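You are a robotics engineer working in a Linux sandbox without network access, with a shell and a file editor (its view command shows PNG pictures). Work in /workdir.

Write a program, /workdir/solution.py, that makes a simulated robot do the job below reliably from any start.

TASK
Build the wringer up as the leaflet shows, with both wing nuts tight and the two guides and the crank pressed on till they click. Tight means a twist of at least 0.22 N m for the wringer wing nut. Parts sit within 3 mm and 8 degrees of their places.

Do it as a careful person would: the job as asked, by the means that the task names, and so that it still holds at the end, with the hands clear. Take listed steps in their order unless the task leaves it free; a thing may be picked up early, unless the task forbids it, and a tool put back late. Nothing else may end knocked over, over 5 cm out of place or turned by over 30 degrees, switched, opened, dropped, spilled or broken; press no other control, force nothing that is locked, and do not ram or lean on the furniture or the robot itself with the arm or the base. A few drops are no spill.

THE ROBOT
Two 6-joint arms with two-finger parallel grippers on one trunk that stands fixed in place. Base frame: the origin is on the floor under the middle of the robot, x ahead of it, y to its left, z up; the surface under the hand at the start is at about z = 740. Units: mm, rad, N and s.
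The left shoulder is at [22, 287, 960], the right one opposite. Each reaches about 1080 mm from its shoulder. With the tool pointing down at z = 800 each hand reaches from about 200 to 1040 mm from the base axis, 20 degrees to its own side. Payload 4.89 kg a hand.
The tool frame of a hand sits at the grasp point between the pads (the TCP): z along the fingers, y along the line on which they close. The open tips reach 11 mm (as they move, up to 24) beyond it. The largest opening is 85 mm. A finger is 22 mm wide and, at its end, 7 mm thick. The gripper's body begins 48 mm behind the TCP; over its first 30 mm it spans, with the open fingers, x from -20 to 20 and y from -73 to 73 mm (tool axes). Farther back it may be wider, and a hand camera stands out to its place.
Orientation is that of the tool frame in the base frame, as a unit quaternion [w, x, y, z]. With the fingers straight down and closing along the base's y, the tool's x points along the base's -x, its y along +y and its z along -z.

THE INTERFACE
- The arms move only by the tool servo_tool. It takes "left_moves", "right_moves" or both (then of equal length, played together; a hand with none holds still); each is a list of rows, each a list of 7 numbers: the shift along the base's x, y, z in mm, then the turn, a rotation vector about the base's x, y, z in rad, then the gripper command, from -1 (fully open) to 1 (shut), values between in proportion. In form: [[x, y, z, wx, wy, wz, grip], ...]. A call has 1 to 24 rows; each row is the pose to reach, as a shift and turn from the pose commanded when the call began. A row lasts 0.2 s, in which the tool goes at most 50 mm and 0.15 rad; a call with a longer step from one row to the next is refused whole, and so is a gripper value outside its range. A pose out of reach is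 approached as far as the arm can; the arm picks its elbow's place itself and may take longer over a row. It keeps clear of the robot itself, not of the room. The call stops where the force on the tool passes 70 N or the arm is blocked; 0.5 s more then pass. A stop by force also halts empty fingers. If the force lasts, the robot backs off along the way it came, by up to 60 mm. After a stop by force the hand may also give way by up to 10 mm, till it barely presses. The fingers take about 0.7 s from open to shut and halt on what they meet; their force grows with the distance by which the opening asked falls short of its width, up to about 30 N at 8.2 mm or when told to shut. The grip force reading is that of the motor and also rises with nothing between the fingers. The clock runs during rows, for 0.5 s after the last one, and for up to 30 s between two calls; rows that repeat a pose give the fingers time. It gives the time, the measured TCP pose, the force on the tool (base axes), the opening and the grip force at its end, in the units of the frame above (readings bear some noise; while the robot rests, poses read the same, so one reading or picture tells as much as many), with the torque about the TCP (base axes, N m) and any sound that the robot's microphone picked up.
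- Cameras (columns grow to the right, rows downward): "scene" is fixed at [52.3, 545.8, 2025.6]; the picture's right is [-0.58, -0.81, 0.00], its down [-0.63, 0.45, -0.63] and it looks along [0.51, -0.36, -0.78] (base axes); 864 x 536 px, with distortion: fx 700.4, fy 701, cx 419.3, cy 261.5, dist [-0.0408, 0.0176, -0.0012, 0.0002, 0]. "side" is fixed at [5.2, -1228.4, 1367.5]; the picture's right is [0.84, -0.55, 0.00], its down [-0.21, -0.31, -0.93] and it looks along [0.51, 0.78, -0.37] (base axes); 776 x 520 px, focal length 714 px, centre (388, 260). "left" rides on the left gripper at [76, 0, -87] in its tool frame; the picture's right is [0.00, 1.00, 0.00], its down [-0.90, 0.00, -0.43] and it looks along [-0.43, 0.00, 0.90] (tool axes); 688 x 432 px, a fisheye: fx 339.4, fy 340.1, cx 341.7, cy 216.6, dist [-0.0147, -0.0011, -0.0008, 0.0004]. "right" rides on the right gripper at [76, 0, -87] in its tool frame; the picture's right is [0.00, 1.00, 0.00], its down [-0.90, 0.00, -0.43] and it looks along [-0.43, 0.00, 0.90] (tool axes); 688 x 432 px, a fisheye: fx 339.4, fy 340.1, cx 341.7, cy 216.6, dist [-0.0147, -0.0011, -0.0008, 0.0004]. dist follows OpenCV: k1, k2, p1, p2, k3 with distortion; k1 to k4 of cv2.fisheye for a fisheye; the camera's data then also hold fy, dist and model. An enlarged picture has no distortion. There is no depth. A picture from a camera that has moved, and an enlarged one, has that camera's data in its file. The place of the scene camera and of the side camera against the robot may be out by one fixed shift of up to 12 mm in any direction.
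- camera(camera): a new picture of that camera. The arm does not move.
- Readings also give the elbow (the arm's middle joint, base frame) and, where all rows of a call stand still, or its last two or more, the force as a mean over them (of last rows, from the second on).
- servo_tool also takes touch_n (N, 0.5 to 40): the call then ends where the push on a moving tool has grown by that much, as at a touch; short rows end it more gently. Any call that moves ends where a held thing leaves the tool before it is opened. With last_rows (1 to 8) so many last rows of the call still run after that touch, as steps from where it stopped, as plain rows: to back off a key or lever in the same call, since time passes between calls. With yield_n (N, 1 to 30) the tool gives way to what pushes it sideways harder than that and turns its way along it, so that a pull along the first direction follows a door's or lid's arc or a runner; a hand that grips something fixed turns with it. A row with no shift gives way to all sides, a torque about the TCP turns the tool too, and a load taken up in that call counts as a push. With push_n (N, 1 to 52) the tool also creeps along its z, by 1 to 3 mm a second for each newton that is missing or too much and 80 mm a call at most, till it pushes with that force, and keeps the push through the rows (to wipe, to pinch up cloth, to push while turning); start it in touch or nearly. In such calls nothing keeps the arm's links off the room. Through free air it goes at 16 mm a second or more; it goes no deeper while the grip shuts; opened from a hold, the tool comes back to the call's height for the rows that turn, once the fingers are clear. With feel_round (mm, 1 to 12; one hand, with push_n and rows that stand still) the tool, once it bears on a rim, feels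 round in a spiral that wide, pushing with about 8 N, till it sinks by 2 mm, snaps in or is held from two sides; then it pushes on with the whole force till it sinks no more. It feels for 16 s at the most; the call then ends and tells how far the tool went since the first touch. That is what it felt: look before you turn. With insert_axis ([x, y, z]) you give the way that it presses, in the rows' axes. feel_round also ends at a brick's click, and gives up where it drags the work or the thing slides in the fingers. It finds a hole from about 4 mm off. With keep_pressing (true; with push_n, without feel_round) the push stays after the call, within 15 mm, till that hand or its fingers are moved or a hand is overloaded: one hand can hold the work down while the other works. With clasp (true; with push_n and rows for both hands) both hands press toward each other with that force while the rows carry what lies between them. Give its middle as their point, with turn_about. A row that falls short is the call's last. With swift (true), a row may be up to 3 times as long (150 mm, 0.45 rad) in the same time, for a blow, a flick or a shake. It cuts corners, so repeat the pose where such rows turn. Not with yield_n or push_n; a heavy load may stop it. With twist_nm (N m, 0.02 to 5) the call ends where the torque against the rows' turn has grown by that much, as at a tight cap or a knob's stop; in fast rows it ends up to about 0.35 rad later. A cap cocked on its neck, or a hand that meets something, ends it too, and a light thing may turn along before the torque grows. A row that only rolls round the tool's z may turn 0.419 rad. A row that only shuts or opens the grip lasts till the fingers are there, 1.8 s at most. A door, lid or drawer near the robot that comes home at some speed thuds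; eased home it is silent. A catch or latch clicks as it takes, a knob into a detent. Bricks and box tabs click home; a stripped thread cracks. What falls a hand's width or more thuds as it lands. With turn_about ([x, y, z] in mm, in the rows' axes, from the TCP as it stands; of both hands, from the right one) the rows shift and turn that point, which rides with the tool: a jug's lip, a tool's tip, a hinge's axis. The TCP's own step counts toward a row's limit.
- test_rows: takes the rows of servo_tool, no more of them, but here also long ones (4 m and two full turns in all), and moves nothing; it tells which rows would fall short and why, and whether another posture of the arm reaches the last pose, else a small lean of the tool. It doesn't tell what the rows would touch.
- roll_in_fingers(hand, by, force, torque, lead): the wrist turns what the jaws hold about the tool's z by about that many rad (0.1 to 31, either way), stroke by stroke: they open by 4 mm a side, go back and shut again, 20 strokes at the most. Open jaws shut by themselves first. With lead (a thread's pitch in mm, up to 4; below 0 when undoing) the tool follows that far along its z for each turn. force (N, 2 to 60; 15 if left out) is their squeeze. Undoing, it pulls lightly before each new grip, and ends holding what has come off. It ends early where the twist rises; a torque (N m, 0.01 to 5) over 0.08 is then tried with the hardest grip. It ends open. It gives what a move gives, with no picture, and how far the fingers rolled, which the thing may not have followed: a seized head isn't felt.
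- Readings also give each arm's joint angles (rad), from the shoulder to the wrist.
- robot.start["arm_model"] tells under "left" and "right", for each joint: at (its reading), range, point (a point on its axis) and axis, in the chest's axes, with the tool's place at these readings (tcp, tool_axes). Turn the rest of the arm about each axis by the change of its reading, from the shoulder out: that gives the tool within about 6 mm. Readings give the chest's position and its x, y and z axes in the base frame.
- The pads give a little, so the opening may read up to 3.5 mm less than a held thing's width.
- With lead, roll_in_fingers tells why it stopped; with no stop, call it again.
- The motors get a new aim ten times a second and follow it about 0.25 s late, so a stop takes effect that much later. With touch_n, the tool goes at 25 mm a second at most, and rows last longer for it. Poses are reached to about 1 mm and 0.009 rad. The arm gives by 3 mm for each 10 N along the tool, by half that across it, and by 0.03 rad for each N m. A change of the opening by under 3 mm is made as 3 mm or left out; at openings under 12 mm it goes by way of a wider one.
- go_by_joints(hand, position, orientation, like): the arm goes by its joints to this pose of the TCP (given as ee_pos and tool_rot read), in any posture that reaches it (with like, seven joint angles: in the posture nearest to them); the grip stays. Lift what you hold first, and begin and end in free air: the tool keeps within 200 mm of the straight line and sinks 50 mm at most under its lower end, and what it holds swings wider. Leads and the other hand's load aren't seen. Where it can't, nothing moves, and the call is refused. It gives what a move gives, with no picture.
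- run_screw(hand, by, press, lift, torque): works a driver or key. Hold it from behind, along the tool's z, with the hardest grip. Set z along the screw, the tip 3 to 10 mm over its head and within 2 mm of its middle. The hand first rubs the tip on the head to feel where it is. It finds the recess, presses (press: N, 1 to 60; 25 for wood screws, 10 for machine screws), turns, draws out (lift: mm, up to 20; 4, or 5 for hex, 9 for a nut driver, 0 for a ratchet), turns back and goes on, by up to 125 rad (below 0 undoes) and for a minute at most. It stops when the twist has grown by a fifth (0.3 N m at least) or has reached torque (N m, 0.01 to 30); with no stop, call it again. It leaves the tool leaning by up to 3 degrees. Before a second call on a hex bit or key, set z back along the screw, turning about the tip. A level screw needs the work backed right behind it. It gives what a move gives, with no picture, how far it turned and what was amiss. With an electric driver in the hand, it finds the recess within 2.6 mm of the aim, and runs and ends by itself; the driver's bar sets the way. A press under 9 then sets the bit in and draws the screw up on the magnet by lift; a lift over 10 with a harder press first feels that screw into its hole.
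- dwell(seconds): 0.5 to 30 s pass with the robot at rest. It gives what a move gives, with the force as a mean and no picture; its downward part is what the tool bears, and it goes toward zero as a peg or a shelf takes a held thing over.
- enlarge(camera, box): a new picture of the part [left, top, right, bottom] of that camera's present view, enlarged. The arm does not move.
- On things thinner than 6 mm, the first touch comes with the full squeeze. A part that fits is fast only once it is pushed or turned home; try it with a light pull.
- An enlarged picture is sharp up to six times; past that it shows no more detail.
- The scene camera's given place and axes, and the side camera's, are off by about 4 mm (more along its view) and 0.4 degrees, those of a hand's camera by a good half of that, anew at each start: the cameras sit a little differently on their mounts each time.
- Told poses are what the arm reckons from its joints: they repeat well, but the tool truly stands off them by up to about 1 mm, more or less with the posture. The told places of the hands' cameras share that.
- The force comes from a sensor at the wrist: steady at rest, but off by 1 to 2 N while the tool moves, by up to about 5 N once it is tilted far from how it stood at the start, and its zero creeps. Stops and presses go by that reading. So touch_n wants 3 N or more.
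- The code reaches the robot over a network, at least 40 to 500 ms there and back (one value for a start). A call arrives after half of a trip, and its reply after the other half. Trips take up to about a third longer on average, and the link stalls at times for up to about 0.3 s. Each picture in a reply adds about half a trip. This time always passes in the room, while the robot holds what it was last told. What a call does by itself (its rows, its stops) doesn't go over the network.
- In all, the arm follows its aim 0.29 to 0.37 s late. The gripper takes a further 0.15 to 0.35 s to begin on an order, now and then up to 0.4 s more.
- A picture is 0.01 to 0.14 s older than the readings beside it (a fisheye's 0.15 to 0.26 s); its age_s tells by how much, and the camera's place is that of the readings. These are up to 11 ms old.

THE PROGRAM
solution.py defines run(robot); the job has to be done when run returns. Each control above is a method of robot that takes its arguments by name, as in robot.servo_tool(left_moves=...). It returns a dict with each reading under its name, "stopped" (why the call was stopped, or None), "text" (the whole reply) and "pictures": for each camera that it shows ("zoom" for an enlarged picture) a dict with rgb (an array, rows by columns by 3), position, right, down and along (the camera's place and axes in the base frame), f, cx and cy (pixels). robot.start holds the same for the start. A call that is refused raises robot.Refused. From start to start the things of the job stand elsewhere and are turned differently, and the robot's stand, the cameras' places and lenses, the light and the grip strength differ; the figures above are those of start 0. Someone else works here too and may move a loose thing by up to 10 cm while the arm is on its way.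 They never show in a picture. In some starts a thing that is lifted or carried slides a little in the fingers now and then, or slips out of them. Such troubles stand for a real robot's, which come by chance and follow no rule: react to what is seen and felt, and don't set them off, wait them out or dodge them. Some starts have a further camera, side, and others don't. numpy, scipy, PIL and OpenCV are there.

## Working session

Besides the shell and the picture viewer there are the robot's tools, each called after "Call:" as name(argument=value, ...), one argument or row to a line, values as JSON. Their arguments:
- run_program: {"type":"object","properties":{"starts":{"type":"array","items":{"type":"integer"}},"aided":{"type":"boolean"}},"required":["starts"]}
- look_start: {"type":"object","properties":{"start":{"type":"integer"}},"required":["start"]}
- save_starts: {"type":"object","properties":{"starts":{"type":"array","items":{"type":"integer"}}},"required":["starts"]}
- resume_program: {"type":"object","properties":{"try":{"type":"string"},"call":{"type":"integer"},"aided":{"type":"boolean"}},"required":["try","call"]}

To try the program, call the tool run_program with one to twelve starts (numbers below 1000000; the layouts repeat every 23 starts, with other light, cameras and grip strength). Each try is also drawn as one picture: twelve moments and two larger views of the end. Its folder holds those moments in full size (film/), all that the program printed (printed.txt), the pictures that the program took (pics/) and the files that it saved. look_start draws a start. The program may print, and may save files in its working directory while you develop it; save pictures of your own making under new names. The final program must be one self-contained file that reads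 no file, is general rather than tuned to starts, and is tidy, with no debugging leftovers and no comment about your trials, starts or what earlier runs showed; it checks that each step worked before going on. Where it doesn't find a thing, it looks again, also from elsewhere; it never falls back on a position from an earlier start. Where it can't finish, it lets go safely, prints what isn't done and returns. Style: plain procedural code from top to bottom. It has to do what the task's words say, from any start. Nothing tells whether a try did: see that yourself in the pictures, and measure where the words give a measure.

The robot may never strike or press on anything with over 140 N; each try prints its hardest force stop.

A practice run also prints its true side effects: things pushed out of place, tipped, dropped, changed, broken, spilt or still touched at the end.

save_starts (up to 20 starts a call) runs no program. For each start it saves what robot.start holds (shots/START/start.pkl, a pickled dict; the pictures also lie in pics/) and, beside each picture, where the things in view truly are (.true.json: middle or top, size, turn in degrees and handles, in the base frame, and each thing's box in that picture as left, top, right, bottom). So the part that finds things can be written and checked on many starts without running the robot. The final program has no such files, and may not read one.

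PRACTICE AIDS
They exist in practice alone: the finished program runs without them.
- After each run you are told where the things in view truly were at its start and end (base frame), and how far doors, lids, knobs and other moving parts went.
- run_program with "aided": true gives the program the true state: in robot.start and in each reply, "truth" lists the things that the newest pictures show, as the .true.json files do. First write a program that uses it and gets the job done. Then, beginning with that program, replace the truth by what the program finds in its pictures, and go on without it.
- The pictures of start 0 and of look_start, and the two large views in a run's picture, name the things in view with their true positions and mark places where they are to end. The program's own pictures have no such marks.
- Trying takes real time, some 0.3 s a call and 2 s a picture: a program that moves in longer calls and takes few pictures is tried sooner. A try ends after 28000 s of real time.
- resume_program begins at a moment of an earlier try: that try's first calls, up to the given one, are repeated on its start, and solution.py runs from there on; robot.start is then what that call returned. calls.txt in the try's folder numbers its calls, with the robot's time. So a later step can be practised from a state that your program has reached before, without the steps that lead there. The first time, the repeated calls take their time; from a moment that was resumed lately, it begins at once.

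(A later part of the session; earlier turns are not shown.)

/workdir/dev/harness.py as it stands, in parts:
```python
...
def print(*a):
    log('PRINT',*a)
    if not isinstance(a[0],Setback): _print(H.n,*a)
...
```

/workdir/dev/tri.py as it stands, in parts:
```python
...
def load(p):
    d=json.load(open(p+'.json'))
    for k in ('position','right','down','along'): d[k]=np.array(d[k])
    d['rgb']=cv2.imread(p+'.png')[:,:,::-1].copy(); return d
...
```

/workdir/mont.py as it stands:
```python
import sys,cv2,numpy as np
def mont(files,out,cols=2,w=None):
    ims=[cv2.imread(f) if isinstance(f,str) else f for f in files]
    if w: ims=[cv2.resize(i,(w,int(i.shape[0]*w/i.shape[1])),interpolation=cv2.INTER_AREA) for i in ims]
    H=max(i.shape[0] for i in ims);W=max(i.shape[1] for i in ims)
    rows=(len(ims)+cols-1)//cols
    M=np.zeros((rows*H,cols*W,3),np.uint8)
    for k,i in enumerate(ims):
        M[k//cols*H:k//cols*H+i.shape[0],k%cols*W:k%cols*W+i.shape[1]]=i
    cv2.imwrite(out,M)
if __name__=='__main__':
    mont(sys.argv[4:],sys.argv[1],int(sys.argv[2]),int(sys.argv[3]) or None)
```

```bash
cd /workdir/dev/src; cat 09_fit.py 10_run.py; cat ../harness.py ../e14.py ../lg.sh
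```

```text
# ---------------------------------------------------------------- fitting

PITCH, TIGHT = 1, 0.35
TOPS = {"feed board": 12, "guide": 32.8, "crank": 26}
CRANK_SAG = 9


def sight_frame(arm):
    """By how much the frame, as the hand's camera sees it from here, stands off its noted pose."""
    others = besides(world.frame) + ([carried(arm)] if arm.load else [])
    T, _ = refine([snap(arm)], thing("frame", arm.frame), others, (0.7, 0.7, 0.02, 0.0002, 0.0002, 0.001), (2, 1.5, 1, 0.6, 0.4))
    return shift(z=world.table_z - T[2, 3]) @ T @ inv(world.frame.pose)


def backed(job, T, distance):
    """T moved along the way out of the seat to that distance from it."""
    return shift(*job.out * (distance - standoff(job, T))) @ T


def aims(job, goal):
    """The goal, and then goals a little to each side of it."""
    u = unit(across(np.array([1.0, 0, 0]), job.out))
    return [goal] + [shift(*radius * (np.cos(angle) * u + np.sin(angle) * np.cross(job.out, u))) @ goal
                     for radius in (0.9, 1.8) for angle in np.arange(0, 6.2, 0.95 / radius)]


def bring(arm, poses, pace=1.0, **options):
    """Moves the load through these poses."""
    return follow(arm, [T @ inv(arm.load.grip) for T in poses], pace, **options)


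def slide_in(arm, job, goal):
    """Slides the load to the goal. On a rim it tries a little to each side; where it rubs, it gives way."""
    enough = standoff(job, goal) + (3.3 if job.kind == "trough" else 2)
    pushes = (10, 12, 14) if job.kind == "crank" else (6, 8, 11, 14, 14)
    for aim in aims(job, goal):
        bring(arm, [backed(job, aim, job.entry + 3)], 0.5)
        free = arm.force
        for push in pushes:
            bring(arm, [shift(*job.out * (2 - pushes[0])) @ aim], touch_n=push)
            if standoff(job, carried(arm).pose) > enough:
                measure_load(arm)
            distance = standoff(job, carried(arm).pose)
            if distance <= enough:
                return True
            if distance > job.entry - 3:
                break
            aim = shift(*across(arm.force - free, job.out) / 5) @ aim
    return False


def start_thread(arm, job, goal):
    """Sets the nut on its stud and turns it under a light push, till it stays on against a pull."""
    for aim in aims(job, goal):
        bring(arm, [backed(job, aim, job.entry + 3)] * 3)
        free = arm.force
        bring(arm, [backed(job, aim, job.entry - 7)], 0.03, touch_n=4)
        height = standoff(job, carried(arm).pose)
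        for start in (0, 60):
            bring(arm, [backed(job, aim, height - 2) @ turn("z", -start - a) for a in range(0, 61, 6)], bearing=True)
            height = standoff(job, carried(arm).pose)
        bring(arm, [backed(job, aim, height + 3) @ turn("z", -120)] * 3, bearing=True)
        if (free - arm.force) @ job.out > 3:
            bring(arm, [backed(job, aim, height) @ turn("z", -120)], bearing=True)
            return True
    return False


def in_seat(arm, job):
    """Whether the hand's camera sees the job's part in its seat, from here or from elsewhere."""
    item, others = thing(job.kind, job.seat), besides(job.part)
    for view in [arm.tool] + frame_views(arm)[1:4]:
        if view is not arm.tool:
            travel(arm, view, 85)
        pic = snap(arm, item)
        _, agree = refine([pic], item, others, (1, 1, 2, 0.01, 0.01, 0.01), (3, 2, 1, 0.6))
        share, match = colour_match(pic, item, others)
        if share > 0.1 and agree + match > {"wing nut": 0.55, "cream roller": 1.15}.get(job.kind, 0.85):
            return True
    return False


def note_seated(arm, job, T):
    job.arm, job.part, job.left_at = arm, thing(job.kind, job.seat), T
    job.part.fitted = True
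    world.things.append(job.part)


def check_seated(job):
    if not in_seat(job.arm, job):
        forget(job.part)
        job.part = None
        raise Setback(f"the {job.kind} did not stay in its place")


def fit(arm, job, goal):
    """Brings the load before its seat, looks at both, puts it in and lets go."""
    travel(arm, backed(job, goal, clear_of(job)) @ inv(arm.load.grip))
    measure_load(arm)
    if (start_thread if job.kind == "wing nut" else slide_in)(arm, job, sight_frame(arm) @ goal):
        item = let_go(arm, 6)
        forget(item)
        note_seated(arm, job, item.pose)
    follow(arm, [shift(*job.out * max(clear_of(job), 40)) @ arm.aim], 0.4)
    if arm.load:
        raise Setback(f"the {job.kind} does not go in")
    check_seated(job)


def tighten(job):
    """Runs a nut down its stud. Tells whether it is tight on the yoke."""
    arm = job.arm
    hold = min((hold for hold in HOLDS[job.kind] if hold.fits), key=lambda hold: remoteness(job.left_at @ hold.tool, arm.tool))
    travel(arm, shift(z=30) @ job.left_at @ hold.tool, hold.width + JAW_PLAY)
    follow(arm, [job.left_at @ hold.tool], touch_n=5)
    for _ in range(6):
        reply = note(world.robot.roll_in_fingers(hand=arm.name, by=31, lead=PITCH, torque=TIGHT))
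        arm.aim, arm.jaws = arm.tool, 1 - arm.opening / 42.5
        if "torque asked for" in reply["text"]:
            break
    job.left_at = backed(job, job.left_at, max(0, standoff(job, arm.tool @ inv(hold.tool))))
    tight = "torque asked for" in reply["text"] and standoff(job, job.left_at) < 3.5
    rise(arm, OVER_ALL)
    if tight:
        world.things.append(thing("wings", job.seat))
    return tight


def pressing_pose(job):
    """The roomiest pose in which a corner of the shut fingers stands over the part's top."""
    def cost(T):
        way = [shift(*job.out * -d) @ T for d in (12, 5)] + way_up(job.arm, T, OVER_ALL)
        return (strain(job.arm, T) + 1.5 * T[:3, 2] @ job.out + mistrust(T)
                + tightness(room_along(job.arm, way, 0, besides(job.part)), 2)
                + tightness(3 * room_along(job.arm, way[1:], 0, [job.part]), 2))

    poses = [job.seat @ shift(z=TOPS[job.kind] + 15) @ turn("z", heading) @ turn("y", -tilt) @ shift(7.5, 0, -5)
             @ turn("z", flip) @ DOWN @ shift(z=-tip(0))
             for heading, tilt, flip in product(range(0, 360, 30), (15, 22, 30, 38, 45), (0, 180))]
    least, T = min(((cost(T), T) for T in poses if strain(job.arm, T) < np.inf), key=lambda entry: entry[0], default=(np.inf, None))
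    if least == np.inf:
        job.arm = next(arm for arm in world.arms if arm is not job.arm)
        raise Setback(f"there is no room to press the {job.kind} home")
    return T


def press(job):
    """Presses on the part with shut fingers. Tells whether the board lies down, or another part has clicked.

    A crank that is let go sags on its axle, so the fingers meet it low and rub it up straight.
    """
    arm, start = job.arm, pressing_pose(job)
    sag, force = CRANK_SAG * (job.kind == "crank"), 8 if job.kind == "feed board" else 55
    world.tried.append(start)
    rise(arm, 150)
    travel(arm, shift(*job.out * 1.5 * sag) @ shift(z=-sag) @ start, 0)
    free = arm.force
    follow(arm, [shift(*job.out * -15) @ shift(z=-sag) @ start], 0.04, touch_n=4)
    for _ in range(sag // 3):
        follow(arm, [shift(*job.out * -2.7) @ shift(z=3.2) @ arm.aim], 0.03, bearing=True)
    for _ in range(25):
        if not world.clicked and (arm.force - free) @ job.out < force and between(arm.tool, start)[:3] @ job.out < 15:
            follow(arm, [shift(*job.out * -1.5) @ arm.aim], bearing=True)
    proud = 10 - between(arm.tool, start)[:3] @ job.out
    follow(arm, [shift(*job.out * 1.5 * sag) @ start], 0.2)
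    rise(arm, OVER_ALL)
    return abs(proud + 1) < 2.5 if job.kind == "feed board" else world.clicked


def secure(job):
    """Tightens a seated part or presses it home, if it needs that."""
    if job.kind == "wing nut":
        job.done = tighten(job)
    else:
        job.done = job.kind not in TOPS or world.clicked or press(job)
    if not job.done:
        check_seated(job)
        raise Setback(f"the {job.kind} is not home yet")


# ---------------------------------------------------------------- the job

def begin(robot):
    world.robot, world.surveyed, world.clicked = robot, False, False
    world.things, world.jobs, world.tried, world.spare_moves = [], [], [], 30
    world.table_z, world.table = 740, np.array([[500, -1400], [1150, 1400]])
    world.arms = [Record(name=name, side=side, jaws=-1.0, load=None, parked=False, table_tint=None, camera_error=np.eye(4),
                         base=np.add(robot.start["chest position"], robot.start["arm_model"][name]["point"][0]))
                  for name, side in (("left", 1), ("right", -1))]
    note(robot.start)
    for arm in world.arms:
        shot = robot.start["pictures"][arm.name]
        arm.aim = arm.tool
        arm.mount = inv(arm.tool) @ camera_pose(shot)
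        arm.lens = Record(f=shot["f"], centre=np.array([shot["cx"], shot["cy"]]), size=np.array(shot["rgb"].shape[1::-1]))


def last_job(item):
    return [job for job in world.jobs if job.kind == item.kind][-1]


def advance(item, job, early=False):
    """Brings a part one step nearer to its seat, if there is a way. With early, it stays on the table."""
    cost = access(item, besides(item))
    step = plan(item, job, early) if cost < np.inf else None
    push = plan_shove(item) if cost > 9 or not step else None
    if push and (not step or push.cost + 4 < cost):
        shove(item, push)
    elif step:
        pick(item, step)
        if step.last:
            fit(step.arm, job, step.goal)
        else:
            put(step.arm, step.goal)
    return bool(push or step)


def free_hemmed_in():
    """Moves a loose part that would be much harder to take when its turn comes. Tells whether there was one."""
    for item in loose() if world.spare_moves else ():
        if not item.judged:
            later = access(item, built_before(last_job(item)))
            if later == np.inf or later > 3 and later > access(item, besides(item)) + 2:
                world.spare_moves -= 1
                if advance(item, last_job(item), True):
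                    return True
            item.judged = True
    return False


def clear_around(item):
    """Moves the nearest loose part away from a thing. Tells whether there was one."""
    near = [(gaps(placed_balls(other.pose, SHAPES[other.kind].balls), [item], 150).min(), other)
            for other in loose() if other is not item and "roller" not in other.kind]
    return any(gap < 150 and advance(other, last_job(other), True) for gap, other in sorted(near, key=lambda entry: entry[0]))


def take_stock(job):
    """Puts back what a hand still holds, and looks for what is missing. A part may have fallen into its seat."""
    for arm in world.arms:
        if arm.load:
            put_back(arm)
    arm = min(world.arms, key=lambda arm: norm(arm.tool[:3, 3] - job.seat[:3, 3]))
    if lacks(job.kind) and not job.part and norm(world.last_seen[:2] - job.seat[:2, 3]) < 80 and in_seat(arm, job):
        note_seated(arm, job, job.releases[0][0])
    if missing() not in ([], world.unfound):
        search()
    if job.arm and not job.part and lacks(job.kind):
        print(f"the {job.kind} was felt to go in and is seen nowhere else")
        note_seated(job.arm, job, job.left_at)
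    for least_score in (0.6, 0.45):
        if not job.part and not loose(job.kind):
            search(least_score)


def do(job):
    """Works at a job till it is done, there is no way on, or it has gone wrong too often."""
    world.tried, world.clicked = [], False
    for _ in range(30):
        try:
            take_stock(job)
            if job.part:
                secure(job)
            elif not free_hemmed_in():
                parts = sorted(loose(job.kind), key=lambda item: access(item, besides(item)))
                if not any(advance(item, job) for item in parts) and not any(map(clear_around, parts)):
                    print(f"no {job.kind} can be got at")
                    return False
        except (Setback, world.robot.Refused) as setback:
            print(setback)
        if job.done:
            break
    return job.done


def leave():
    """Lets go of what is held, and takes both hands clear."""
    for arm in world.arms:
        try:
            if arm.load:
                put_back(arm)
        except Setback as setback:
            print(setback)
        park(arm)


def run(robot):
    begin(robot)
    if survey():
        world.jobs = list_jobs()
        for job in world.jobs:
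            if not do(job):
                print("not done:", ", ".join(job.kind for job in world.jobs if not job.done))
                break
    else:
        print("not done: anything, since the wringer's frame was not found")
    leave()
# ================= development harness
import pickle,json,time,traceback,base64,zlib
np.set_printoptions(precision=2,suppress=True,linewidth=220)
H=Record(n=0,t=0,truth={},log=None,k=0,end=time.time()+3000,drop=0,rng=np.random.default_rng(1))
def log(*a):
    H.log.write(f'[{H.n} {H.t:.0f}] '+' '.join(str(x) for x in a)+'\n');H.log.flush()
class Spy:
    def __init__(s,r): s.r=r;s.start=r.start;s.Refused=r.Refused
    def __getattr__(s,name):
        def f(**k):
            if time.time()>H.end: raise TimeoutError()
            for a in getattr(world,'arms',()):
                rows=k.get(a.name+'_moves')
                if rows and a.load and len(k)==1 and len(rows)>3 and norm(rows[-1][:3])>25 and H.rng.random()<H.drop:
                    j=H.rng.integers(0,len(rows)-2);rows+=[list(rows[-1]) for _ in range(min(4,24-len(rows)))]
                    for row in rows[j:j+3]: row[6]=1-(a.opening+12)/42.5
                    log('DROP',a.load.kind,(a.tool[:3,3]+rows[j+1][:3]).round())
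            r=getattr(s.r,name)(**k);H.n+=1;H.t=r.get('time_s',H.t)
            if 'truth' in r and name!='servo_tool': H.truth=r['truth']
            extra=[l for l in r['text'].split('\n') if not l.startswith(('left_','right_','time_s','chest','truth')) and l.strip() and 'joints allow' not in l and 'hardest press' not in l and 'stops so far' not in l and name not in('enlarge','camera')]
            o={a:b for a,b in k.items() if not a.endswith('moves') and a not in('box','camera')}
            if extra or o:
                h='left' if 'left_moves' in k or k.get('hand')=='left' else 'right'
                log('  ',name[:5],o,r.get(h+'_ee_pos'),'F',r.get(h+'_ft_force'),'M',r.get(h+'_ft_torque'),'w',r.get(h+'_opening'),' | '.join(extra).replace("the force on the tool changed by as much as was asked; the commanded pose now lies on the row's line, as far along as the tool got",'TOUCH')[:300])
            return r
        return f
def mm(v): return np.round(v*np.array([1,1,1,57.3,57.3,57.3]),2)
def draw(pic,items,others,name):
    im=pic.rgb[:,:,::-1].copy()
    for it in items:
        P,uv,n,c=outline(pic,it.kind,inv(pic.eye)@it.pose,[o for o in others if o is not it]+hand_things(pic.tool,pic.opening))
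        if len(P)<3: continue
        o,w=find_edges(pic,uv,n,c,np.full(len(P),4.))
        for a,b in zip(uv,w): cv2.circle(im,(int(a[0]*8),int(a[1]*8)),10,(255,255,0) if b>.2 else (0,0,255),-1,cv2.LINE_AA,3)
    cv2.putText(im,f'{H.n} {name}',(5,28),0,.9,(255,255,255),2);cv2.imwrite(f'v{H.n:04d}_{name.split()[0]}.jpg',im)
def wrap(name):
    def deco(g):
        f=globals()[name];globals()[name]=lambda *a,**k:g(f,*a,**k)
    return deco
def true_err(it):
    c=[np.array(t['centre']) for t in H.truth if it.kind.split()[-1] in t['name'] and it.kind.split()[0] in t['name']]
    return (middle(it)-min(c,key=lambda p:norm(p-middle(it)))).round(1) if c else None
@wrap('picture')
def _(f,arm,shot):
    p=f(arm,shot);p.rgb=shot['rgb'];H.pic=p
    cv2.imwrite(f'r{H.n:04d}.png',shot['rgb'][:,:,::-1])
    pickle.dump((dict(shot,rgb=None),arm,world.things),open(f'r{H.n:04d}.pkl','wb'));return p
@wrap('refine')
def _(f,*a,**k):
    r=f(*a,**k);H.agree=round(r[1],2);return r
@wrap('recognise')
def _(f,pic,kinds,*a):
    s,it=f(pic,kinds,*a);log('recognise',kinds,round(s,2),it and (it.kind,middle(it).round(),true_err(it),it.pose[2,:3]),'LEAN'*bool(it and it.views))
    if world.surveyed and s>.44: draw(pic,[it],world.things,f'r {it.kind} {s:.2f}')
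    return s,it
@wrap('in_seat')
def _(f,arm,job):
    n=H.n;r=f(arm,job);log('seat',job.kind,r,H.n-n,H.agree,np.round(colour_match(H.pic,thing(job.kind,job.seat),besides(job.part)),2),'true',true_err(thing(job.kind,job.seat)));return r
@wrap('calibrate')
def _(f,*a):
    r=f(*a);log('cal',mm(between(np.eye(4),r[0])),r[1][:3,3],round(r[2],2),world.table.ravel());return r
@wrap('look_around')
def _(f,arm,*a):
    m=missing();f(arm,*a)
    if m or missing(): log('missing',missing())
@wrap('measure')
def _(f,arm,it):
    T=it.pose
    try: f(arm,it)
    finally: log('measure',it.kind,H.agree,np.round(colour_match(H.pic,it,besides(it)),2),mm(between(T,it.pose)),'true',true_err(it));draw(H.pic,[it],world.things,'m '+it.kind)
@wrap('measure_load')
def _(f,arm,*a):
    T=arm.load.grip@shift(*SHAPES[arm.load.kind].middle)
    H.agree=0
    try: H.agree=round(f(arm,*a),2)
    finally:
        if arm.load: it=carried(arm);log('load',it.kind,H.agree,np.round(colour_match(H.pic,it,world.things),2),mm(between(T,arm.load.grip@shift(*SHAPES[it.kind].middle))),'w',arm.opening,'F',arm.force,'true',true_err(it));draw(H.pic,[it],world.things,'l '+it.kind)
@wrap('sight_frame')
def _(f,arm):
    E=f(arm);F=E@world.frame.pose;p=arm.tool[:3,3];log('frame',H.agree,(apply(F@inv(arm.frame),p)-p).round(2),mm(between(arm.frame,F))[3:]);draw(H.pic,[thing('frame',F)],besides(world.frame)+([carried(arm)] if arm.load else []),'f');return E
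@wrap('pick')
def _(f,it,s):
    log('PICK',it.kind,middle(it).round(),s.arm.name,round(s.cost,1),'k',approach(it,s.chain[0][2])[0],[posture(world.arms[c[0]],T)[3:].round().tolist() for c,T in zip(s.chain,s.tools)]);f(it,s)
@wrap('shove')
def _(f,it,s):
    log('SHOVE',it.kind,middle(it).round(),s.arm.name,round(s.cost,1),s.stroke.round(),s.opening,'to',middle(thing(it.kind,s.result)).round());f(it,s)
@wrap('set_jaws')
def _(f,arm,w):
    r=f(arm,w)
    if w==0: log('shut',arm.opening)
    return r
@wrap('let_go')
def _(f,arm,*a):
    it=f(arm,*a);M=inv(arm.frame)@it.pose;log('let go',it.kind,M[:3,3],'tilt',np.degrees(M[:2,2]).round(1));return it
@wrap('take_over')
def _(f,arm,it,s):
    f(arm,it,s);it=carried(arm);M=shift(*SHAPES[it.kind].middle);log('take',H.agree,mm(between(inv(s.hold.tool)@M,arm.load.grip@M)),'w',arm.opening,'true',true_err(it));draw(H.pic,[it],world.things,'t '+it.kind)
_print=print
def print(*a):
    log('PRINT',*a)
    if not isinstance(a[0],Setback): _print(H.n,*a)
each=None
def save_state(k):
    world.calls=H.n
    pickle.dump({a:b for a,b in vars(world).items() if a!='robot'},open(f'state{k}.pkl','wb'));log('STATE',k,'call',H.n)
def dev_run(robot,jobs,state=None,after=None):
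    H.log=open('log.txt','w');robot=Spy(robot);t0=time.time()
    try:
        if state: vars(world).update(pickle.loads(zlib.decompress(base64.b64decode(state))));world.robot=robot;note(robot.start);H.n=getattr(world,'calls',263);[setattr(a,'aim',a.tool) for a in world.arms if not hasattr(a,'aim')]
        else: begin(robot);assert survey()
        world.jobs=list_jobs()
        for k in jobs:
            save_state(k);job=world.jobs[k];log('=====',k,job.kind)
            if not do(job): print('FAILED',k,job.kind);break
            if each: each(k)
        save_state(99)
        if after: after()
        leave()
    except Exception as e: print([(f.name,f.lineno) for f in traceback.extract_tb(e.__traceback__) if f.name not in('_','<lambda>')],repr(e))
    print('real',round(time.time()-t0),'cpu',round(time.process_time()))
def outside(p,half=70,tag='s',cams=('side','scene')):
    """zoomed picture of a fixed camera round a point"""
    for c in cams:
        try:
            if not hasattr(H,c): setattr(H,c,world.robot.camera(camera=c)['pictures'][c])
        except Exception: continue
        s=getattr(H,c);q=apply(inv(camera_pose(s)),p);uv=q[:2]/q[2]*s['f']+[s['cx'],s['cy']];h=half*s['f']/q[2]
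        r=world.robot.enlarge(camera=c,box=[int(uv[0]-1.5*h),int(uv[1]-h),int(uv[0]+1.5*h),int(uv[1]+h)])
        cv2.imwrite(f'v{H.n:04d}_{tag}.jpg',r['pictures']['zoom']['rgb'][:,:,::-1]);return
def tru(word): log('TRUE',[(t['name'].split()[-1],t['centre'],t['yaw'],t['tilt']) for t in H.truth if word in t['name'] and t['centre'][2]>775])
TROUGHS={0: [661.0, -141.0], 1: [674.0, 11.0], 2: [684.0, 78.0], 3: [690.0, -140.0], 4: [676.0, 49.0], 5: [676.0, -273.0], 6: [680.0, -243.0], 7: [632.0, 21.0], 8: [695.0, 385.0], 9: [644.0, -91.0], 10: [644.0, 51.0], 11: [690.0, 71.0], 12: [653.0, -145.0], 13: [649.0, -89.0], 14: [731.0, -68.0], 15: [675.0, -103.0], 16: [687.0, -96.0], 17: [716.0, -162.0], 18: [681.0, -46.0], 19: [674.0, -29.0]}
DROPS=(6,13,14)
_do=do
def do(job):
    c=[t['centre'][:2] for t in world.robot.start['truth'] if 'trough' in t['name']][0];L=min(TROUGHS,key=lambda i:norm(np.subtract(TROUGHS[i],c)))
    if L not in DROPS: return _do(job)
    H.rng=np.random.default_rng(int(time.time())+L);H.end=time.time()+1900
    kinds=['wing nut']*3+['guide','spring','pressure block','axle block']*2+['crank','crank','yoke','feed board','trough','red roller','cream roller']
    for kind in ['wing nut']+list(H.rng.permutation(kinds))+list(H.rng.permutation(kinds)):
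        kind=str(kind)
        if not loose(kind): continue
        item=loose(kind)[H.rng.integers(len(loose(kind)))];rest=[t for t in loose(kind) if t is not item];job=last_job(item)
        H.drop=.55;world.tried=[];log('=====',99,kind);n=0;ok='LOOP'
        for attempt in range(10):
            try:
                for a in world.arms:
                    if a.load: put_back(a)
                for s in (.66,.6,.45):
                    if len(loose(kind))<=len(rest): search(s)
                c=sorted(loose(kind),key=lambda t:-min([norm(middle(t)-middle(u)) for u in rest]+[999]))
                if len(c)<=len(rest): ok='LOST';break
                if 'roller' in kind or H.rng.random()<.4 and H.drop:
                    step=plan(c[0],job)
                    if not step: ok='NOWAY';break
                    pick(c[0],step)
                    if H.drop: rise(step.arm,250,.7)
                    H.drop=0;put_back(step.arm);ok='OK';break
                k=H.k
                if not advance(c[0],job,True): ok='NOWAY';break
                if H.k>k: ok='OK';break
            except Setback as e:
                print(e)
                if 'slipped' in str(e): H.drop=0;n+=1
        log('RESULT',kind,ok,n,attempt)
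        if ok!='OK':
            for a in world.arms: park(a)
            outside(world.frame.pose[:3,3],420,'o',('scene',));log('TRUE',[(t['centre'],t['yaw'],t['tilt']) for t in H.truth if kind.split()[-1] in t['name']])
@wrap('put')
def _(f,*a): f(*a);H.k+=1
#!/bin/bash
# lg.sh RUN[_START] [from-pattern] [width]: compact log
r=${1%%_*}; s=${1#*_}; [ "$s" = "$1" ] && s='*'
sed -n "/${2:-STATE}/,\$p" /workdir/runs/$(printf %03d $r)_start$s/log.txt | grep -v -e "touch_n': 5" -e STATE | sed -e 's/stopped in row \([0-9]*\) ([a-z]* hand)://' -e "s/servo {'touch_n': \([0-9.]*\)}/t\1/" -e 's/, / /g' -e 's/  */ /g' -e 's/\[ /[/g' -e 's/ \]/]/g' -e 's/array//g' -e 's/^\[\([0-9]*\) [0-9]*\]/\1/' -e "s/{'hand.*torque': [0-9.]*}//" | cut -c1-${3:-200}
```

```bash
cd /workdir; ls runs | tail -12; dev/lg.sh 27_24 '===== 7' 190 | head -90
```

```text
024_start63
025_start54
026_start54
027_start24
027_start26
027_start27
027_start28
027_start30
027_start32
027_start36
027_start37
027_start75
280 ===== 7 spring
280 PICK spring [711. -551. 749.] right 4.9 k 0 [[15.0 16.0 46.0] [-51.0 -54.0 34.0] [7.0 0.0 2.0] [7.0 2.0 19.0]]
285 recognise ['spring' 'guide'] 0.86 ('spring' ([782. -523. 756.]) ([1.8 -1.1 -0.5]) ([0. 0. 1.])) 
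285 missing ['guide']
286 recognise ['spring'] 0.71 ('spring' ([701. -552. 756.]) ([-79.1 -30.3 -0.5]) ([0. -0. 1.])) 
286 measure spring 0.4 [1. 0.97] [-25.15 -6.05 -10.05 -30.36 84.74 1.86] true [-79.1 -30.3 -0.5]
286 PRINT the spring lies otherwise than planned for
286 PICK spring [701. -552. 756.] right 1.2 k 0 [[14.0 -0.0 -1.0] [13.0 -5.0 -21.0]]
289 recognise ['spring' 'guide'] 0.86 ('spring' ([781. -523. 756.]) ([1.1 -1.3 -0.5]) ([0. 0. 1.])) 
290 recognise ['spring' 'guide'] 0.55 ('spring' ([688. -544. 786.]) ([-91.6 -21.9 30.1]) ([-0.12 -0.24 0.96])) LEAN
290 missing ['guide']
291 recognise ['spring'] 0.62 ('spring' ([707. -551. 749.]) ([-73.1 -29.4 -6.5]) ([-0. 1. -0.])) 
291 measure spring 0.31 [1. 0.94] [-0.5 2.12 0. -0. 0. -0.] true [-79.6 -28.2 -0.4]
293 recognise ['spring'] 0.66 ('spring' ([707. -552. 749.]) ([-72.8 -29.6 -6.5]) ([0. 1. -0.])) 
293 measure spring 0.43 [1. 0.95] [22.91 -1.26 10.05 1.68 -89.99 -0.91] true [-72.8 -29.6 -6.5]
293 PRINT the spring lies otherwise than planned for
293 PICK spring [1051. -249. 756.] right 2.5 k 0 [[20.0 5.0 14.0] [20.0 -8.0 -21.0]]
296 recognise ['spring' 'guide'] 0.52 ('guide' ([1232. 128. 751.]) ([582.3 218.7 -0.3]) ([-0. 1. -0.06])) 
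296 missing ['guide']
297 measure spring 0.9 [1. 0.82] [1.82 -1.84 -0. 0. -0. 0.] true [0.7 -2.3 -0.5]
299 measure spring 0.83 [1. 0.78] [0.38 0.32 -0. 0. -0. 0.] true [1.1 -2. -0.5]
301 shut 18.5
302 take 0.67 [0.41 -0.86 0.59 0.05 0. 0.04] w 18.5 true [1.7 -1.8 -0.5]
306 load spring 0.77 [0.99 0.87] [0. 0. 0. 0. 0. 0.] w 18.5 F [-0.1 -0.6 -0.5] true [1.8 -1.3 -0.6]
307 frame 0.64 [-0.04 -0.17 0.03] [0. 0. -0.03]
309 t6 [845.6 17.5 955.0] F [-0.4 -0.5 4.6] M [0.04 -0.06 0.02] w 18.0 
310 let go spring [0.57 118.61 169.64] tilt [-0.1 -0.2]
312 seat spring True 1 0.91 [0.28 0.75] true [2. -1.2 0.5]
312 ===== 8 spring
312 PICK crank [855. -443. 754.] right 7.4 k 0 [[-9.0 24.0 -73.0] [61.0 5.0 21.0] [-9.0 18.0 116.0] [-18.0 52.0 -68.0]]
316 missing ['guide']
317 measure crank 0.8 [1. 0.99] [0.62 -0.51 0. 0. 0. -0.07] true [0.3 -1.6 0.8]
319 measure crank 0.61 [1. 0.95] [-0.8 -0.01 0. 0. 0. 0.18] true [-0.4 -1.5 0.8]
321 shut 24.0
322 take 0.72 [0.06 -0.17 0.72 0.79 0.02 1.01] w 24.0 true [0.2 -2.6 0.8]
326 load crank 0.77 [1. 0.97] [0. 0. 0. 0. 0. 0.] w 24.0 F [0.1 -0.3 -1.1] true [-1.4 -0.6 0.9]
327 missing ['guide']
328 t3 [845.0 -334.0 794.3] F [1.6 -0.5 1.0] M [0.09 0.08 0.07] w 24.0 TOUCH
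329 let go crank [27.1 -309.53 5.1] tilt [-2.7 15.6]
331 measure crank 0.63 [0.91 0.97] [-0.54 -0.52 0. -0. -0. -2.29] true [0.1 -1.3 -0.4]
331 PRINT no spring can be got at
331 PRINT FAILED 8 spring
333 PRINT real 616 cpu 64
```

```bash
cd /workdir; dev/lg.sh 27_24 'cal' 190 | grep -n -e spring -e guide | head -40; ls runs/027_start24 | grep -e v028 -e v029
```

```text
14:54 recognise ['spring' 'guide'] 0.99 ('spring' ([1051. -249. 756.]) ([-1.1 -0.4 -0.5]) ([0. -0. 1.])) 
15:55 recognise ['spring' 'guide'] 0.98 ('guide' ([848. -278. 751.]) ([-0.6 -0.8 -0.3]) ([-0. 1. -0.06])) 
16:55 missing ['axle block' 'pressure block' 'spring' 'guide' 'crank']
18:58 missing ['axle block' 'pressure block' 'spring' 'guide' 'crank']
22:66 recognise ['spring' 'guide'] 0.74 ('spring' ([711. -551. 749.]) ([-69.2 -29.4 -6.5]) ([-0. 1. 0.])) 
23:67 recognise ['spring' 'guide'] 1.0 ('spring' ([781. -524. 756.]) ([0.9 -2.1 -0.5]) ([0. -0. 1.])) 
24:67 missing ['guide']
25:70 recognise ['spring' 'guide'] 0.99 ('spring' ([781. -523. 756.]) ([0.7 -1.3 -0.5]) ([0. -0. 1.])) 
26:70 missing ['guide']
27:73 recognise ['spring' 'guide'] 0.99 ('spring' ([780. -523. 756.]) ([0.2 -1.2 -0.5]) ([0. 0. 1.])) 
28:73 missing ['guide']
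29:77 missing ['guide']
30:79 missing ['guide']
31:82 recognise ['spring' 'guide'] 0.62 ('spring' ([1230. -571. 749.]) ([177.6 -321.7 -6.6]) ([0. 1. -0.])) 
32:83 recognise ['spring' 'guide'] 0.93 ('spring' ([780. -521. 756.]) ([-0.5 0.5 -0.5]) ([-0. 0. 1.])) 
33:83 missing ['guide']
34:86 recognise ['spring' 'guide'] 0.5 ('guide' ([1214. 111. 751.]) ([364.6 387.6 -0.3]) ([0. 1. -0.06])) 
35:86 missing ['guide']
36:89 recognise ['spring' 'guide'] 0.66 ('guide' ([878. 299. 751.]) ([28.6 576.1 -0.3]) ([-0. 1. -0.06])) 
37:89 missing ['guide']
38:94 missing ['guide']
39:96 missing ['guide']
40:99 recognise ['spring' 'guide'] 0 None 
41:100 recognise ['spring' 'guide'] 0 None 
42:100 missing ['guide']
43:102 missing ['guide']
44:105 recognise ['spring' 'guide'] 0 None 
45:105 missing ['guide']
47:105 PICK guide [848. -278. 751.] right 5.8 k 0 [[2.0 15.0 81.0] [12.0 9.0 35.0] [-42.0 -18.0 19.0] [48.0 -4.0 -3.0] [20.0 0.0 0.0] [20.0 1.0 1.0]]
48:109 missing ['guide']
49:110 measure guide 0.79 [1. 0.99] [1.32 -1.08 0. 0.02 0.07 1.14] true [0.4 -1.8 -0.3]
50:112 measure guide 0.82 [1. 0.79] [-0.01 0.25 -0. -0. -0.01 -0.11] true [0.4 -1.6 -0.3]
53:119 load guide 0.78 [1. 0.96] [0. 0. 0. 0. 0. 0.] w 22.0 F [-0.4 0.7 -0.7] true [0.5 -1.2 0.3]
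54:120 missing ['guide']
56:122 let go guide [-211.34 -1.03 12.1] tilt [36.7 43.8]
57:124 measure guide 0.7 [1. 0.97] [1.45 -1.82 0. 0.02 0.03 0.54] true [1.3 -0.7 -0.3]
59:128 missing ['guide']
73:155 missing ['guide']
85:177 recognise ['spring' 'guide'] 0.92 ('spring' ([780. -524. 756.]) ([0.3 -1.9 -0.5]) ([0. -0. 1.])) 
86:177 missing ['guide']
v0285_r.jpg
v0286_m.jpg
v0286_r.jpg
v0289_r.jpg
v0290_r.jpg
v0291_m.jpg
v0291_r.jpg
v0293_m.jpg
v0293_r.jpg
v0296_r.jpg
v0297_m.jpg
v0299_m.jpg
```

```bash
cd /workdir; R=runs/027_start24; python3 mont.py pics/m1.png 3 450 $R/r0066.png $R/v0286_m.jpg $R/v0290_r.jpg $R/v0291_m.jpg $R/v0293_m.jpg $R/r0089.png; python3 - <<'E'
import json
d=json.load(open('/workdir/shots/1/pics/'+[f for f in __import__('os').listdir('/workdir/shots/1/pics') if 'scene.true' in f][0]))
for t in (d if isinstance(d,list) else d.get('things',d)):
    if 'guide' in t['name'] or 'spring' in t['name']: print(t)
E
```

```text
{'name': 'steel coil spring', 'centre': [1052.0, -249.0, 756.0], 'size': [19.0, 19.0, 32.0], 'yaw': 75.0, 'tilt': 0, 'foot_top_z': [740.0, 771.0], 'box': [362, 145, 371, 159]}
{'name': 'steel coil spring', 'centre': [780.0, -522.0, 756.0], 'size': [19.0, 19.0, 32.0], 'yaw': 11.0, 'tilt': 0, 'foot_top_z': [740.0, 771.0], 'box': [511, 97, 520, 111]}
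{'name': 'black cloth guide', 'centre': [849.0, -277.0, 751.0], 'size': [22.0, 22.0, 33.0], 'yaw': 78.0, 'tilt': 94, 'foot_top_z': [739.0, 763.0]}
{'name': 'black cloth guide', 'centre': [709.0, -549.0, 751.0], 'size': [22.0, 22.0, 33.0], 'yaw': 5.0, 'tilt': 94, 'foot_top_z': [739.0, 763.0], 'box': [540, 101, 555, 111]}
```

View /workdir/pics/m1.png

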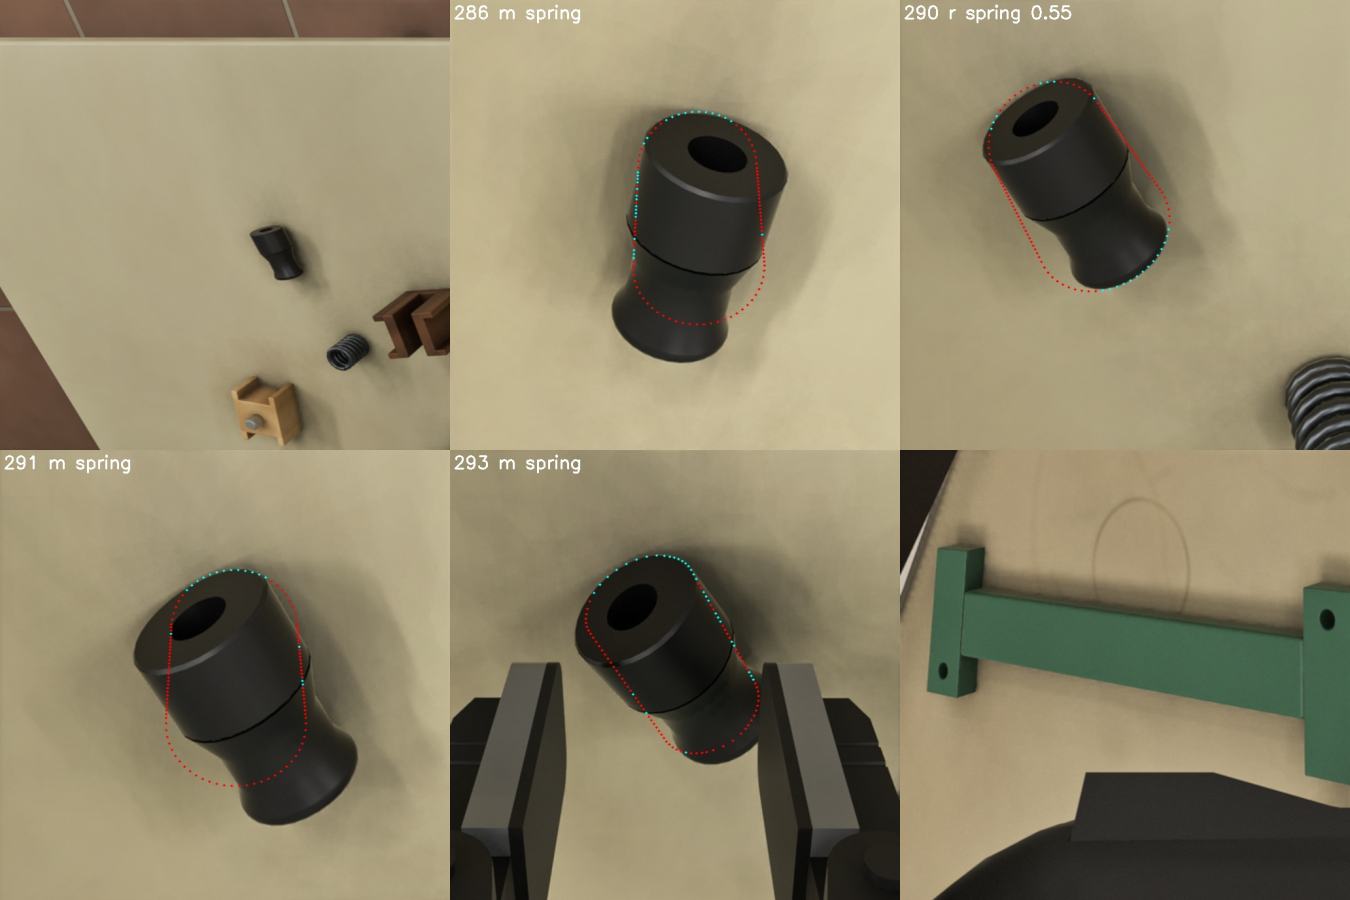

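```bash
cd /workdir/dev; cat tl.py; cat ed.py; cat mk.py; cat mk.sh
```

```text
import sys,json,glob,os
sys.path.insert(0,'/workdir')
from mont import mont
exec(''.join(open(f).read() for f in sorted(glob.glob('/workdir/dev/src/*.py'))))
np.set_printoptions(precision=2,suppress=True,linewidth=200)
KIND={'drip trough':'trough','forked axle block':'axle block','cream driven roller':'cream roller','red top roller':'red roller','pale pressure block':'pressure block','steel coil spring':'spring','green top yoke':'yoke','beech feed board':'feed board','wringer wing nut':'wing nut','black cloth guide':'guide','wringer crank':'crank'}
def true_pose(t):
    k=KIND[t['name']];T=shift(*t['centre'])@turn('z',t['yaw'])
    if k=='wing nut': T=T@turn('x',90)
    if k=='guide': T=T@turn('y',94)
    if k=='crank': T=T@turn('x',86)
    if 'roller' in k: T=shift(*t['centre'])@turn('x',90)
    return k,T@shift(*-SHAPES[k].middle)
def raw(p):
    d=json.load(open(p+'.json'))
    for k in ('position','right','down','along'): d[k]=np.array(d[k])
    d['rgb']=cv2.imread(p+'.png')[:,:,::-1].copy(); return d
def fake_arm(name): return Record(name=name,table_tint=None,camera_error=np.eye(4))
def loadpic(p,arm):
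    d=raw(p);q=d[arm.name+'_tool_rot'];arm.tool=pose(Rotation.from_quat(q[1:]+q[:1]).as_matrix(),d[arm.name+'_ee_pos']);arm.opening=d[arm.name+'_opening']
    pic=picture(arm,d);pic.rgb=d['rgb'];return pic
def overlay(pic,items,others=[],text=''):
    im=pic.rgb[:,:,::-1].copy()
    for it in items:
        P,uv,n,c=outline(pic,it.kind,inv(pic.eye)@it.pose,others+(hand_things(pic.tool,pic.opening) if it.kind!='pad' else []))
        if len(P)<3: continue
        o,w=find_edges(pic,uv,n,c,np.full(len(P),4.))
        for a,b in zip(uv,w): cv2.circle(im,(int(a[0]*8),int(a[1]*8)),10,(255,255,0) if b>.2 else (0,0,255),-1,cv2.LINE_AA,3)
    cv2.putText(im,text,(5,30),0,1,(255,255,255),2);return im
def classes(pic):
    cols=np.array([(150,200,200),(0,160,0),(0,128,255),(40,60,140),(0,0,0),(0,255,255),(255,150,0),(0,0,255),(255,255,255),(255,0,255)],np.uint8)
    return cols[np.argmax([likeness(pic.tint,c)*(.9 if c in(STEEL,CREAM) else 1) for c in range(9)]+[np.full(pic.tint.shape[:2],.3)],0)]
def layout(i):
    seen={}
    for f in glob.glob(f'/workdir/shots/{i}/pics/*.true.json'):
        d=json.load(open(f)); d=d if isinstance(d,list) else d.get('things',d)
        for t in d: seen[(t['name'],tuple(t['centre']))]=t
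    return list(seen.values())
import pickle
def rundir(run): return glob.glob(f'/workdir/runs/{run:03d}_*')[0] if isinstance(run,int) else f'/workdir/runs/{run[0]:03d}_start{run[1]}'
def rec(run,n):
    """a recorded picture of a run: pic, arm; sets world.things"""
    d=rundir(run)
    st=sorted(glob.glob(d+'/state*.pkl'))
    if st: vars(world).update(pickle.load(open(st[0],'rb')))
    else: world.table_z=740;world.table=np.array([[500,-1400],[1150,1400]])
    shot,arm,world.things=pickle.load(open(f'{d}/r{n:04d}.pkl','rb'))
    shot['rgb']=cv2.imread(f'{d}/r{n:04d}.png')[:,:,::-1].copy()
    if world.things: world.frame=world.things[0]
    pic=picture(arm,shot);pic.rgb=shot['rgb'];return pic,arm
def recs(run): return [int(f[-8:-4]) for f in sorted(glob.glob(rundir(run)+'/r[0-9]*.pkl'))]
def mm(v): return np.round(v*np.array([1,1,1,57.3,57.3,57.3]),2)
def ed(p,*pairs):
    p=p if '/' in p else __import__('glob').glob(f'/workdir/dev/src/{p}*')[0];s=open(p).read()
    for a,b in zip(pairs[::2],pairs[1::2]):
        if isinstance(a,tuple):
            i=s.index(a[0]);j=s.index(a[1],i+1) if a[1] else len(s);s=s[:i]+b+s[j:]
        else:
            assert a in s,a; s=s.replace(a,b)
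    open(p,'w').write(s)
#!/usr/bin/env python3
# mk.py JOBS [state.pkl|-] [extra.py]
import sys,glob,base64,zlib
s=''.join(open(f).read() for f in sorted(glob.glob('/workdir/dev/src/*.py')))+'\n'+open('/workdir/dev/harness.py').read()
st=base64.b64encode(zlib.compress(open(sys.argv[2],'rb').read())) if len(sys.argv)>2 and sys.argv[2]!='-' else None
s+='\nafter=None\n'+(open(sys.argv[3]).read() if len(sys.argv)>3 else '')
s+=f'\ndef run(robot): dev_run(robot,{sys.argv[1]},{st!r},after)\n'
compile(s,'s','exec');open('/workdir/solution.py','w').write(s)
#!/bin/bash
cd /workdir/dev; cat src/*.py "$@" > ../solution.py
```

```bash
cd /workdir; dev/lg.sh 27_28 'cal' 170 | grep -e PRINT -e PICK -e ===== -e SHOVE -e 'let go wing' | tail -32
```

```text
305 PICK yoke [828. 241. 746.] left 1.4 k 0 [[-7.0 -37.0 -101.0] [12.0 -36.0 -70.0]]
328 ===== 10 wing nut
328 PICK wing nut [868. -511. 748.] right 3.6 k 0 [[9.0 20.0 64.0] [-48.0 56.0 -37.0] [0.0 -0.0 -41.0] [2.0 1.0 -11.0]]
349 let go wing nut [-200.37 -129.28 0.42] tilt [-0.1 -0.1]
351 PICK wing nut [651. -230. 749.] left 0.7 k 0 [[0.0 -0.0 -41.0] [2.0 1.0 -11.0]]
375 let go wing nut [-23.39 119.01 221.94] tilt [-1.3 0.1]
386 ===== 11 wing nut
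386 PICK wing nut [785. -328. 748.] right 8.1 k 0 [[-0.0 7.0 -90.0] [-7.0 -1.0 6.0] [22.0 3.0 6.0] [-48.0 56.0 -37.0] [0.0 -0.0 -85.0] [0.0 -0.0 -5.0]]
407 let go wing nut [-192.2 95.03 7.9] tilt [-49.4 -29.]
409 PICK wing nut [651. -13. 748.] right 2.9 k 0 [[22.0 1.0 3.0] [-48.0 56.0 -37.0] [0.0 -0.0 -85.0] [0.0 -0.0 -5.0]]
415 PRINT the fingers met something on the way to the wing nut
415 PICK wing nut [651. -14. 748.] right 2.9 k 0 [[22.0 3.0 8.0] [-48.0 56.0 -37.0] [0.0 -0.0 -85.0] [0.0 -0.0 -5.0]]
425 PRINT the fingers did not get the wing nut
425 PICK wing nut [651. -14. 748.] right 3.0 k 0 [[38.0 6.0 8.0] [-50.0 15.0 -12.0] [0.0 -0.0 -25.0] [0.0 -0.0 -5.0]]
428 PRINT the wing nut is not where it was
428 PICK wing nut [662. 27. 748.] left 3.0 k 0 [[26.0 -16.0 -30.0] [-42.0 48.0 -40.0] [0.0 0.0 56.0] [0.0 -0.0 -5.0]]
441 PRINT the fingers did not get the wing nut
441 PICK wing nut [661. 29. 748.] left 3.0 k 0 [[26.0 -16.0 -30.0] [-42.0 48.0 -40.0] [0.0 0.0 56.0] [0.0 -0.0 -5.0]]
444 PRINT the wing nut is not where it was
444 PICK wing nut [691. -16. 748.] right 3.0 k 0 [[-10.0 19.0 119.0] [-48.0 56.0 -37.0] [0.0 -0.0 -85.0] [0.0 -0.0 -5.0]]
457 PRINT the fingers did not get the wing nut
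457 PICK wing nut [691. -18. 748.] right 3.0 k 0 [[-10.0 20.0 118.0] [-48.0 56.0 -37.0] [0.0 -0.0 -85.0] [0.0 -0.0 -5.0]]
460 PRINT the wing nut lies otherwise than planned for
460 PICK wing nut [700. -13. 748.] right 3.0 k 0 [[2.0 22.0 85.0] [-48.0 56.0 -37.0] [0.0 -0.0 -85.0] [0.0 -0.0 -5.0]]
470 PRINT the fingers did not get the wing nut
470 PICK wing nut [700. -13. 748.] right 3.0 k 0 [[2.0 22.0 85.0] [-48.0 56.0 -37.0] [0.0 -0.0 -85.0] [0.0 -0.0 -5.0]]
473 PRINT the wing nut is not where it was
473 PICK wing nut [719. 12. 748.] left 8.1 k 0 [[0.0 -0.0 -16.0] [-0.0 -0.0 -104.0] [19.0 11.0 28.0] [-48.0 56.0 -37.0] [0.0 -0.0 -85.0] [0.0 -0.0 -5.0]]
492 PRINT the wing nut slipped out of the fingers
627 PRINT no wing nut can be got at
627 PRINT FAILED 11 wing nut
629 PRINT real 1222 cpu 78
```

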